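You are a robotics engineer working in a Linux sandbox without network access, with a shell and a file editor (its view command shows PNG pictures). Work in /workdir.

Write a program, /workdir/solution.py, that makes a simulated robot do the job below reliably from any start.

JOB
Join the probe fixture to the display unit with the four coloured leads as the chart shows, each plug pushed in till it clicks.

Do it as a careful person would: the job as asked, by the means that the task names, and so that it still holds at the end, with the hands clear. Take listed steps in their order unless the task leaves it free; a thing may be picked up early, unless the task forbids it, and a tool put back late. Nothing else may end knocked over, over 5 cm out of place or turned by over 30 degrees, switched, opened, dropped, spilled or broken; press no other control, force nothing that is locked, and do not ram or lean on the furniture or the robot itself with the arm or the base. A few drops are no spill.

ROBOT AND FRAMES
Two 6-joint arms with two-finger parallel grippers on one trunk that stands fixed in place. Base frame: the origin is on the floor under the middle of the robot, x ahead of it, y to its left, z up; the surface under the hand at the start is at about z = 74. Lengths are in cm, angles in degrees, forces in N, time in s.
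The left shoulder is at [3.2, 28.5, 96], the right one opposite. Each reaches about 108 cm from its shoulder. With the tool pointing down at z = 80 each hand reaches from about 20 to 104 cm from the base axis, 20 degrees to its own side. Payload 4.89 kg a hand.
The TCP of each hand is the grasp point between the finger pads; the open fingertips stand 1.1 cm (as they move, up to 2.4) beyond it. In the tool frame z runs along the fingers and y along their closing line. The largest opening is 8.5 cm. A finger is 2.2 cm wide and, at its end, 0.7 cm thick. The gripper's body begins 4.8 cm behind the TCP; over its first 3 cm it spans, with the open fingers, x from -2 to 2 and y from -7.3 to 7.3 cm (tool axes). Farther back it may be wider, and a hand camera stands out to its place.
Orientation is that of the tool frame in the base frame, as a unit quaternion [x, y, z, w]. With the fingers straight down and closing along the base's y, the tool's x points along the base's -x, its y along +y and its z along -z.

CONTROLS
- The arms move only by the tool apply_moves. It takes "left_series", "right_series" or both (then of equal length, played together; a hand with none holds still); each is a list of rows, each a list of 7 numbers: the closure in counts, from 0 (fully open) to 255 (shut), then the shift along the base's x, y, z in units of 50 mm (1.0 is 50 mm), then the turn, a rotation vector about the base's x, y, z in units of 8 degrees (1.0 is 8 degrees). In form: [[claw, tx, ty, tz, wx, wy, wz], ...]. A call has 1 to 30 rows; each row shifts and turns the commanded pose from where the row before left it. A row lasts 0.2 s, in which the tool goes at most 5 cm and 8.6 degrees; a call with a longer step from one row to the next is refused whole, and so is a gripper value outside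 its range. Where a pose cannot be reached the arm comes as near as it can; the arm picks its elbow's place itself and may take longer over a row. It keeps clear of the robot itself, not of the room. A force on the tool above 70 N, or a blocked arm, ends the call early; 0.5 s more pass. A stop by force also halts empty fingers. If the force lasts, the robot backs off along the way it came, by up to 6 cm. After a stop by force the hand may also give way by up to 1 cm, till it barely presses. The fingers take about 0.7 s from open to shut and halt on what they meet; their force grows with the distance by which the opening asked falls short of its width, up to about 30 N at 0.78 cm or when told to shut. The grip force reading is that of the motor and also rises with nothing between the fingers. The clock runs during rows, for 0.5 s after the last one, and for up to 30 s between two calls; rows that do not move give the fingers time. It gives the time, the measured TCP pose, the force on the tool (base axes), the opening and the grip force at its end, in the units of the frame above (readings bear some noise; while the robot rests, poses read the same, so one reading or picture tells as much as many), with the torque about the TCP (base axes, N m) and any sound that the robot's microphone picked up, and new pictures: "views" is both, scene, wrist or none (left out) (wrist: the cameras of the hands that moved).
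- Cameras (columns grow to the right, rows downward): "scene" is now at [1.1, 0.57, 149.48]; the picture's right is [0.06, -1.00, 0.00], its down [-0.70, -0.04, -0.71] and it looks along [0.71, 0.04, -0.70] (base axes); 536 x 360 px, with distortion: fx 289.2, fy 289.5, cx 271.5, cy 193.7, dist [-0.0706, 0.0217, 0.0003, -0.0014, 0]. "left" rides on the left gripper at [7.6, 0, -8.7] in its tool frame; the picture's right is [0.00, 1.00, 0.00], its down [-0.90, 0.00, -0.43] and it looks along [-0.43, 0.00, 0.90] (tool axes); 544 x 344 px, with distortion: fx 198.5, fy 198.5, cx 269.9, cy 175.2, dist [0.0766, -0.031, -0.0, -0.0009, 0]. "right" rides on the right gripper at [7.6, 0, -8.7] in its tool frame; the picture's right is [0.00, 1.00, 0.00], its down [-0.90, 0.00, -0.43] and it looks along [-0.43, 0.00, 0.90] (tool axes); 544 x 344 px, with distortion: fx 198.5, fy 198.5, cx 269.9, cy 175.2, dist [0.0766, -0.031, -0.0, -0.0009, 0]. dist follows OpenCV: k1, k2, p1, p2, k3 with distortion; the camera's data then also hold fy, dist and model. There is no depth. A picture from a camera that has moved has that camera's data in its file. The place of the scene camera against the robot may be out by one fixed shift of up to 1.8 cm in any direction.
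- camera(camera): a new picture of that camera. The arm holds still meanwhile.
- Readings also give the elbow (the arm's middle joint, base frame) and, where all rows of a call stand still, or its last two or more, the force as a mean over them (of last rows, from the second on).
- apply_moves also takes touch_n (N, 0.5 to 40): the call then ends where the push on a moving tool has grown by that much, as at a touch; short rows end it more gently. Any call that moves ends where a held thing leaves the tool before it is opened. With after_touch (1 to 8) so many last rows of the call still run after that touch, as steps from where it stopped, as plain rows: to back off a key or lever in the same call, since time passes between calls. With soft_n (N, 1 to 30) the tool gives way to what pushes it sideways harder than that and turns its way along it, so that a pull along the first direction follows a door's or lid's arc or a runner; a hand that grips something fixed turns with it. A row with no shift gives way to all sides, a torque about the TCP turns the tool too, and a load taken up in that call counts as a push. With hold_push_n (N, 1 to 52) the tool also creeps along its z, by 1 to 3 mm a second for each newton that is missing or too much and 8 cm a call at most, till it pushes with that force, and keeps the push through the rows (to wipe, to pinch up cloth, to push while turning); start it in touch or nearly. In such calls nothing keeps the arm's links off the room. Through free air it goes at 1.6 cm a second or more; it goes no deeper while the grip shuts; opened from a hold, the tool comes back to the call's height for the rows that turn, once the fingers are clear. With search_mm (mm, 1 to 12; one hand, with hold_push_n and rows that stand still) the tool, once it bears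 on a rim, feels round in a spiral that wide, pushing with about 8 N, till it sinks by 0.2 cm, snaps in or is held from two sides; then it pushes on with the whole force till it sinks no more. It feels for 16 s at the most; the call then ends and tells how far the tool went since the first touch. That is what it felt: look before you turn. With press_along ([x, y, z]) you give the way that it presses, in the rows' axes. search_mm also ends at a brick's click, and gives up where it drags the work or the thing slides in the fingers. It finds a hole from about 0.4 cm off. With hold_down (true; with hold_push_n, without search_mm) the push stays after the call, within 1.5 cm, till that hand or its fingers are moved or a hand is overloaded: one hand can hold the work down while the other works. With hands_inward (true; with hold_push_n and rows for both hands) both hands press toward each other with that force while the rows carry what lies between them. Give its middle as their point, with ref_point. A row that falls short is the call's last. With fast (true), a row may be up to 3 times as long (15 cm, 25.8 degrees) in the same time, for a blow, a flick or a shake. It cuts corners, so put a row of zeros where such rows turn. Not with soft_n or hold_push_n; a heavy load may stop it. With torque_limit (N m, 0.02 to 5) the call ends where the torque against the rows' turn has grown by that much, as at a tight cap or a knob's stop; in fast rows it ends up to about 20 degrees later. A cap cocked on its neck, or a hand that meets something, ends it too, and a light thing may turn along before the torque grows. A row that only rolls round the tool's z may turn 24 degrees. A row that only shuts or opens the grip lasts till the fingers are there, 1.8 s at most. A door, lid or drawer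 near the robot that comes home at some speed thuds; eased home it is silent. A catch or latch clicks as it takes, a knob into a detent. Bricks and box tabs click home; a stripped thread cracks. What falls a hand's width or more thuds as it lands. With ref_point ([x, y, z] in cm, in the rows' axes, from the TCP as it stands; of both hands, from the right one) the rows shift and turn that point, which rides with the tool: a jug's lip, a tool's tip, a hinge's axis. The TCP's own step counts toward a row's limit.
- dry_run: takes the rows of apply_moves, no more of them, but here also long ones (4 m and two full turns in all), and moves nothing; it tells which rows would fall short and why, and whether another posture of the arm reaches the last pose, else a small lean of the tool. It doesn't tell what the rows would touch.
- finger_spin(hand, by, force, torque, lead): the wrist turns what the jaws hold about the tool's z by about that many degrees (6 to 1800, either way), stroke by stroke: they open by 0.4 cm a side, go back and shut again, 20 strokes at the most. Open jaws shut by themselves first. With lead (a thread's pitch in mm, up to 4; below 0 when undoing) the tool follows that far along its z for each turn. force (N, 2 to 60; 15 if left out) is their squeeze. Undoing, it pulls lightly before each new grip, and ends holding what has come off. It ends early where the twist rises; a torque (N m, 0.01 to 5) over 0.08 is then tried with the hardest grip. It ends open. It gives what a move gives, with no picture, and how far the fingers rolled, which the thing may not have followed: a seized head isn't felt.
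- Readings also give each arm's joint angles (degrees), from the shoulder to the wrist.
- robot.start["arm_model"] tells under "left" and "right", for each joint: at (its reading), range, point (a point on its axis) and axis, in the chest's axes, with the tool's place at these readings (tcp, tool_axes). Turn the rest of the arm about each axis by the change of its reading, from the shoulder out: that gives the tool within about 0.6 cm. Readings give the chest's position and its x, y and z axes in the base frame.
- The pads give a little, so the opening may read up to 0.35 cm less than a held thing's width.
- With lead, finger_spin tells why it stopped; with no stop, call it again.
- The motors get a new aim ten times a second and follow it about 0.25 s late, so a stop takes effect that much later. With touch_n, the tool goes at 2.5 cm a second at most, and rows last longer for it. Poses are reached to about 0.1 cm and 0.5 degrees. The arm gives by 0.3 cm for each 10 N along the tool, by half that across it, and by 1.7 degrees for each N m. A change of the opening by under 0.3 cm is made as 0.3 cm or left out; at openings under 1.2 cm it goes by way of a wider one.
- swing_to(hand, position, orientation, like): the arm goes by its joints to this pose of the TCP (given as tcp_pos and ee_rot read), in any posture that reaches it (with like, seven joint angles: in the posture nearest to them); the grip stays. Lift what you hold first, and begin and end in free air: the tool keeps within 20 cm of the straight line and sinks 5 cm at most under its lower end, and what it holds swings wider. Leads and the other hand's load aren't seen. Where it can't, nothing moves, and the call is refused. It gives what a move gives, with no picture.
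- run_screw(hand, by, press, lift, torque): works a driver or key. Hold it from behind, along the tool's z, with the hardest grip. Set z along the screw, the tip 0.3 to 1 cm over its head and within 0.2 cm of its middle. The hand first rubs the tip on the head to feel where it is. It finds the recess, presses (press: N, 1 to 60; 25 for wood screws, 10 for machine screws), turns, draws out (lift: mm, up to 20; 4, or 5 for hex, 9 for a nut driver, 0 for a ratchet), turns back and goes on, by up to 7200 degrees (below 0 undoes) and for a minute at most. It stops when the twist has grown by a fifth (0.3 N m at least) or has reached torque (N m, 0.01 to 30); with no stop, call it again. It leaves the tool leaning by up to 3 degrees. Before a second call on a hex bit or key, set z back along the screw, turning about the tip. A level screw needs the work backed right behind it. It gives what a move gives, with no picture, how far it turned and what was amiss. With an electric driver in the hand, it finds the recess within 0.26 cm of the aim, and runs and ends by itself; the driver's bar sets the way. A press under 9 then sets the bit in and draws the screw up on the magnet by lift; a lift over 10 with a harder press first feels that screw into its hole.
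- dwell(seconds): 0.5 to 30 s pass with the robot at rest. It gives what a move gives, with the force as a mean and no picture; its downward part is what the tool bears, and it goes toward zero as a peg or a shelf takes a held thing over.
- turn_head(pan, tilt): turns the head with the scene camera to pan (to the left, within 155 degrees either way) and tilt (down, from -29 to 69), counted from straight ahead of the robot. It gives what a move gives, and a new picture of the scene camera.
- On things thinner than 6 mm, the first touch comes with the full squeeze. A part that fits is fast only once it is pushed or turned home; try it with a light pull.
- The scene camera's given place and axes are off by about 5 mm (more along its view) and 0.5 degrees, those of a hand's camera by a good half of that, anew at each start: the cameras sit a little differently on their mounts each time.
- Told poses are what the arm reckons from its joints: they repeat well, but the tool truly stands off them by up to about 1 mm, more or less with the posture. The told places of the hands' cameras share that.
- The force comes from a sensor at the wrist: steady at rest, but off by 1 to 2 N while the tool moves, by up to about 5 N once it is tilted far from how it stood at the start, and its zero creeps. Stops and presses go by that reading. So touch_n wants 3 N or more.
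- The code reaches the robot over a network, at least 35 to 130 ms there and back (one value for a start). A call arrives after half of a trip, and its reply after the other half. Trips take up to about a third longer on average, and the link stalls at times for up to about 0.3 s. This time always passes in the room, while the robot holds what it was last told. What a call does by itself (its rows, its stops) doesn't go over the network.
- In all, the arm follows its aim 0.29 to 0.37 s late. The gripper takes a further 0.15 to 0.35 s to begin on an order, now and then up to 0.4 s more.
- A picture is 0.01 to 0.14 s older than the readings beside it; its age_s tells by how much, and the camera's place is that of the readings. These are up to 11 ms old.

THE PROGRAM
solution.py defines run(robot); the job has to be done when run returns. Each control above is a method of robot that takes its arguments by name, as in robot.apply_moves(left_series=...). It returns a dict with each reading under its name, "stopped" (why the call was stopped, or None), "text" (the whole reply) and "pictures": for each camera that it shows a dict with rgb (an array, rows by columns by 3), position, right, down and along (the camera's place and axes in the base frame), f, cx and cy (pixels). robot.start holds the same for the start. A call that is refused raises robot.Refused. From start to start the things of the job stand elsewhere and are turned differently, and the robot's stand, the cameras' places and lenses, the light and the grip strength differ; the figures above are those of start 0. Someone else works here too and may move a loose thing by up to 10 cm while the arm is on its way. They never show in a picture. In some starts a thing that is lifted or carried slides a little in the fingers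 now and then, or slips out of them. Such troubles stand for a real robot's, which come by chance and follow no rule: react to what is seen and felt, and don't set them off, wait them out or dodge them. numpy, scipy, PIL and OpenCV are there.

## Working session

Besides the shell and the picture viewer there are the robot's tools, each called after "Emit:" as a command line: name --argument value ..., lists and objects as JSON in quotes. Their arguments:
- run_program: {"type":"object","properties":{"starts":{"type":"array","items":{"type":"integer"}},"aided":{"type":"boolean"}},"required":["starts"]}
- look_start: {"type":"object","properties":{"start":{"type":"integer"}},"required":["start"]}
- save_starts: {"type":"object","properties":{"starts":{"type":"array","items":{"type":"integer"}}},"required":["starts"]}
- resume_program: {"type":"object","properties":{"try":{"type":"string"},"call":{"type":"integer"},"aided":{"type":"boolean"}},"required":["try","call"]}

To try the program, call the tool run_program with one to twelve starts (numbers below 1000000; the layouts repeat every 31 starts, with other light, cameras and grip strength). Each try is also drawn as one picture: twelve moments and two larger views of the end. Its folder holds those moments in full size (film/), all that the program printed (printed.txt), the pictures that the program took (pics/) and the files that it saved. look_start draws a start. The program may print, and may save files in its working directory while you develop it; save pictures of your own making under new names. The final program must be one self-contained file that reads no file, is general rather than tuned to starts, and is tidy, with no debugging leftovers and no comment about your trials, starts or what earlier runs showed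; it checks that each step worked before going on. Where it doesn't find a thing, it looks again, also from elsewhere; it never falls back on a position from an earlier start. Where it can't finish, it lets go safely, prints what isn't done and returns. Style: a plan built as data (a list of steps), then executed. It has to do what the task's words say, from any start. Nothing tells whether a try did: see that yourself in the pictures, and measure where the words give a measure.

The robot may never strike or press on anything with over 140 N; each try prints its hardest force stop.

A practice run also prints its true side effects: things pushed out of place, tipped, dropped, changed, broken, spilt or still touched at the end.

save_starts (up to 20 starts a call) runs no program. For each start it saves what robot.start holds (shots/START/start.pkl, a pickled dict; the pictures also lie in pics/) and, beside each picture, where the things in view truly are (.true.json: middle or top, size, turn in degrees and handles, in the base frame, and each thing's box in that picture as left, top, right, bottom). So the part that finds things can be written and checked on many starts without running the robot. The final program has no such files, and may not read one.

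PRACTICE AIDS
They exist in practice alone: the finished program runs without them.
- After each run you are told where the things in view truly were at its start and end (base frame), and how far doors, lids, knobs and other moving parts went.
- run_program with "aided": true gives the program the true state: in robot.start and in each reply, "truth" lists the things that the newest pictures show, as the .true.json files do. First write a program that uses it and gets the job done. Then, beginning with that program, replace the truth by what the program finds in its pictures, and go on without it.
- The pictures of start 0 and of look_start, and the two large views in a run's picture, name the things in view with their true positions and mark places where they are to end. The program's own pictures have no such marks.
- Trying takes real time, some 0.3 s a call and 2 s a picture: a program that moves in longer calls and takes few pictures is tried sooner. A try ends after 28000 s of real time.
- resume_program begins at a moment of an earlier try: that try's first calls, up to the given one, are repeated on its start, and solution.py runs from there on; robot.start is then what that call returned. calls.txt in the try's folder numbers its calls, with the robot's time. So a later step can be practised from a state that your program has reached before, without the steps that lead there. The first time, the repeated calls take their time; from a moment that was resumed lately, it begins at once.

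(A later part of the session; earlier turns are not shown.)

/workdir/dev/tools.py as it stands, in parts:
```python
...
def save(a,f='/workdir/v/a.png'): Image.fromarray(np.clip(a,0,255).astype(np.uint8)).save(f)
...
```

View /workdir/v/all.png

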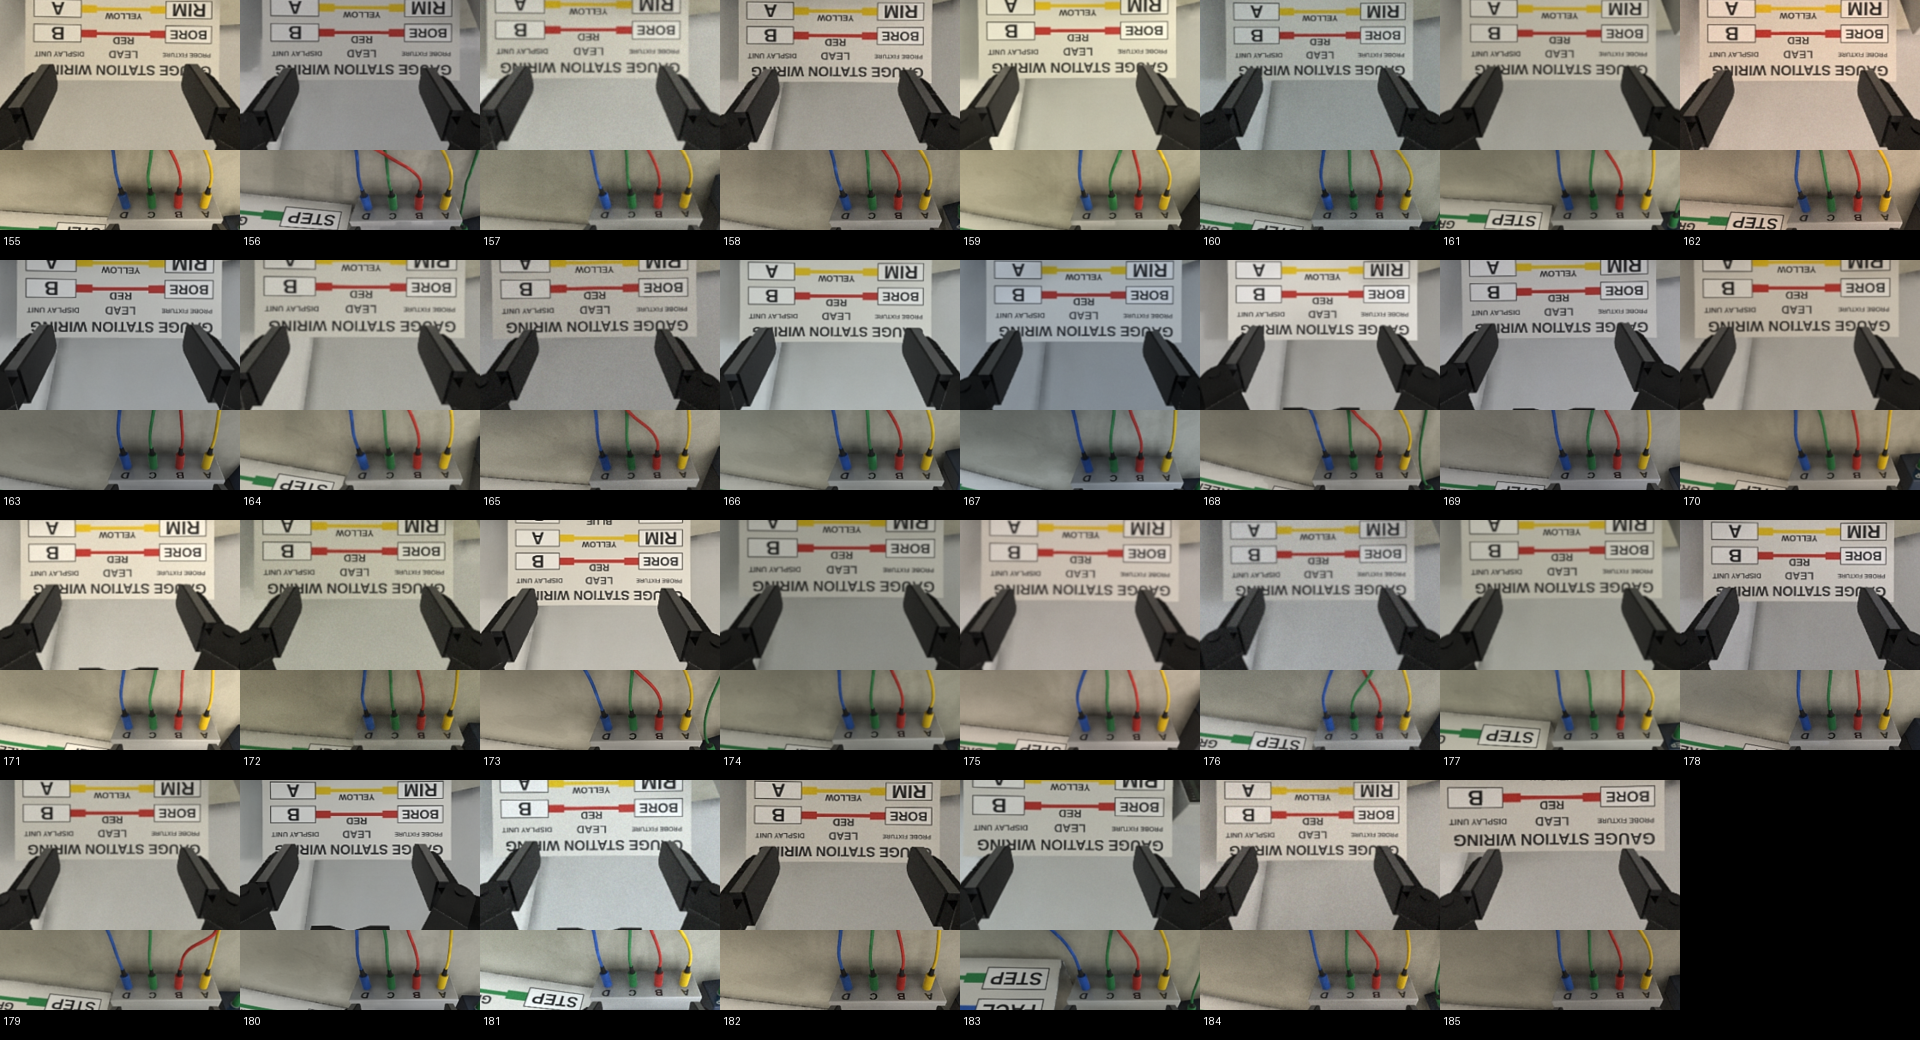

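```bash
cd /workdir; python - <<'EOF'
import glob
from PIL import Image, ImageDraw
runs=sorted(glob.glob('runs/03[123]_start*'),key=lambda d:int(d.split('start')[1]))
W,H=200,140
im=Image.new('RGB',(8*W,4*H))
for k,d in enumerate(runs):
    r=sorted(glob.glob(d+'/pics/*_right.png'),key=lambda f:int(f.split('/')[-1].split('_')[0]))
    x,y=k%8*W,k//8*H
    im.paste(Image.open(r[7]).crop((135,30,405,200)).rotate(180).resize((W,126)),(x,y))
    ImageDraw.Draw(im).text((x+3,y+127),d.split('start')[1],fill='white')
im.save('v/all.png')
EOF
```

```text
(no output)
```

View /workdir/v/all.png

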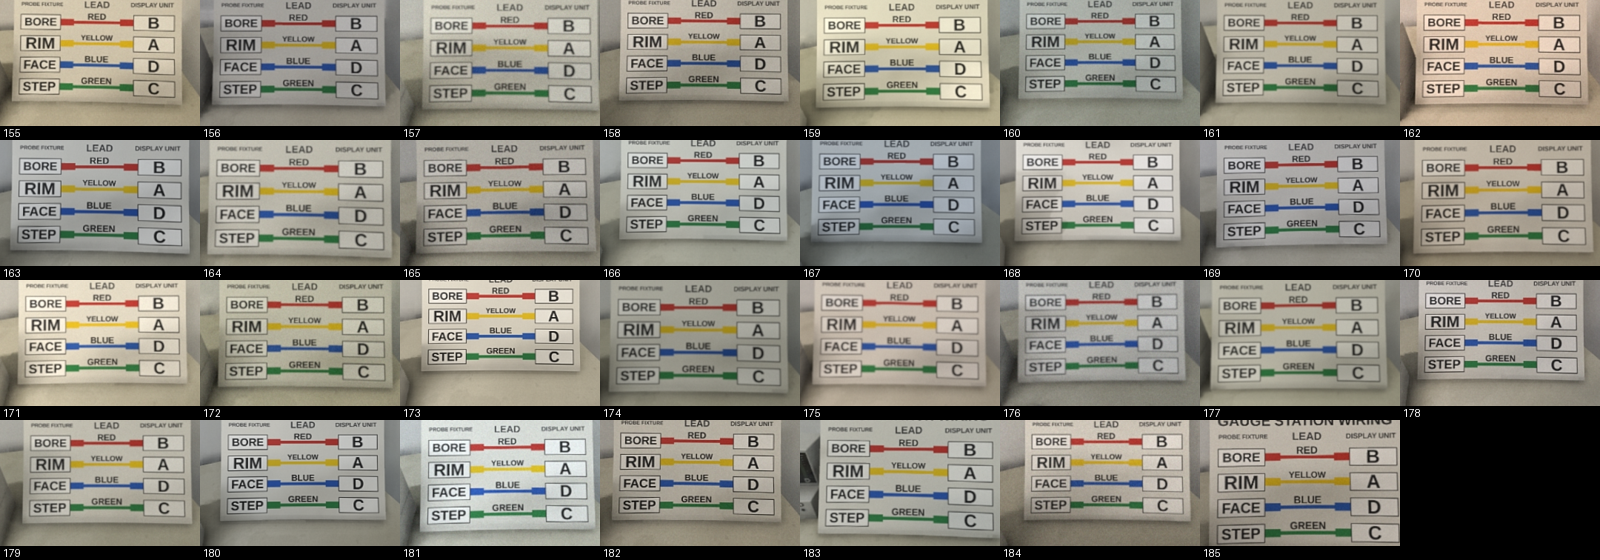

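```bash
cd /workdir && cmp solution.py dev/v5.py && echo same && python3 -m py_compile solution.py && echo compiles && wc -l solution.py && grep -nE "open\(|pickle|truth|imwrite|\.save\(" solution.py || true
```

```text
same
compiles
1534 solution.py
```

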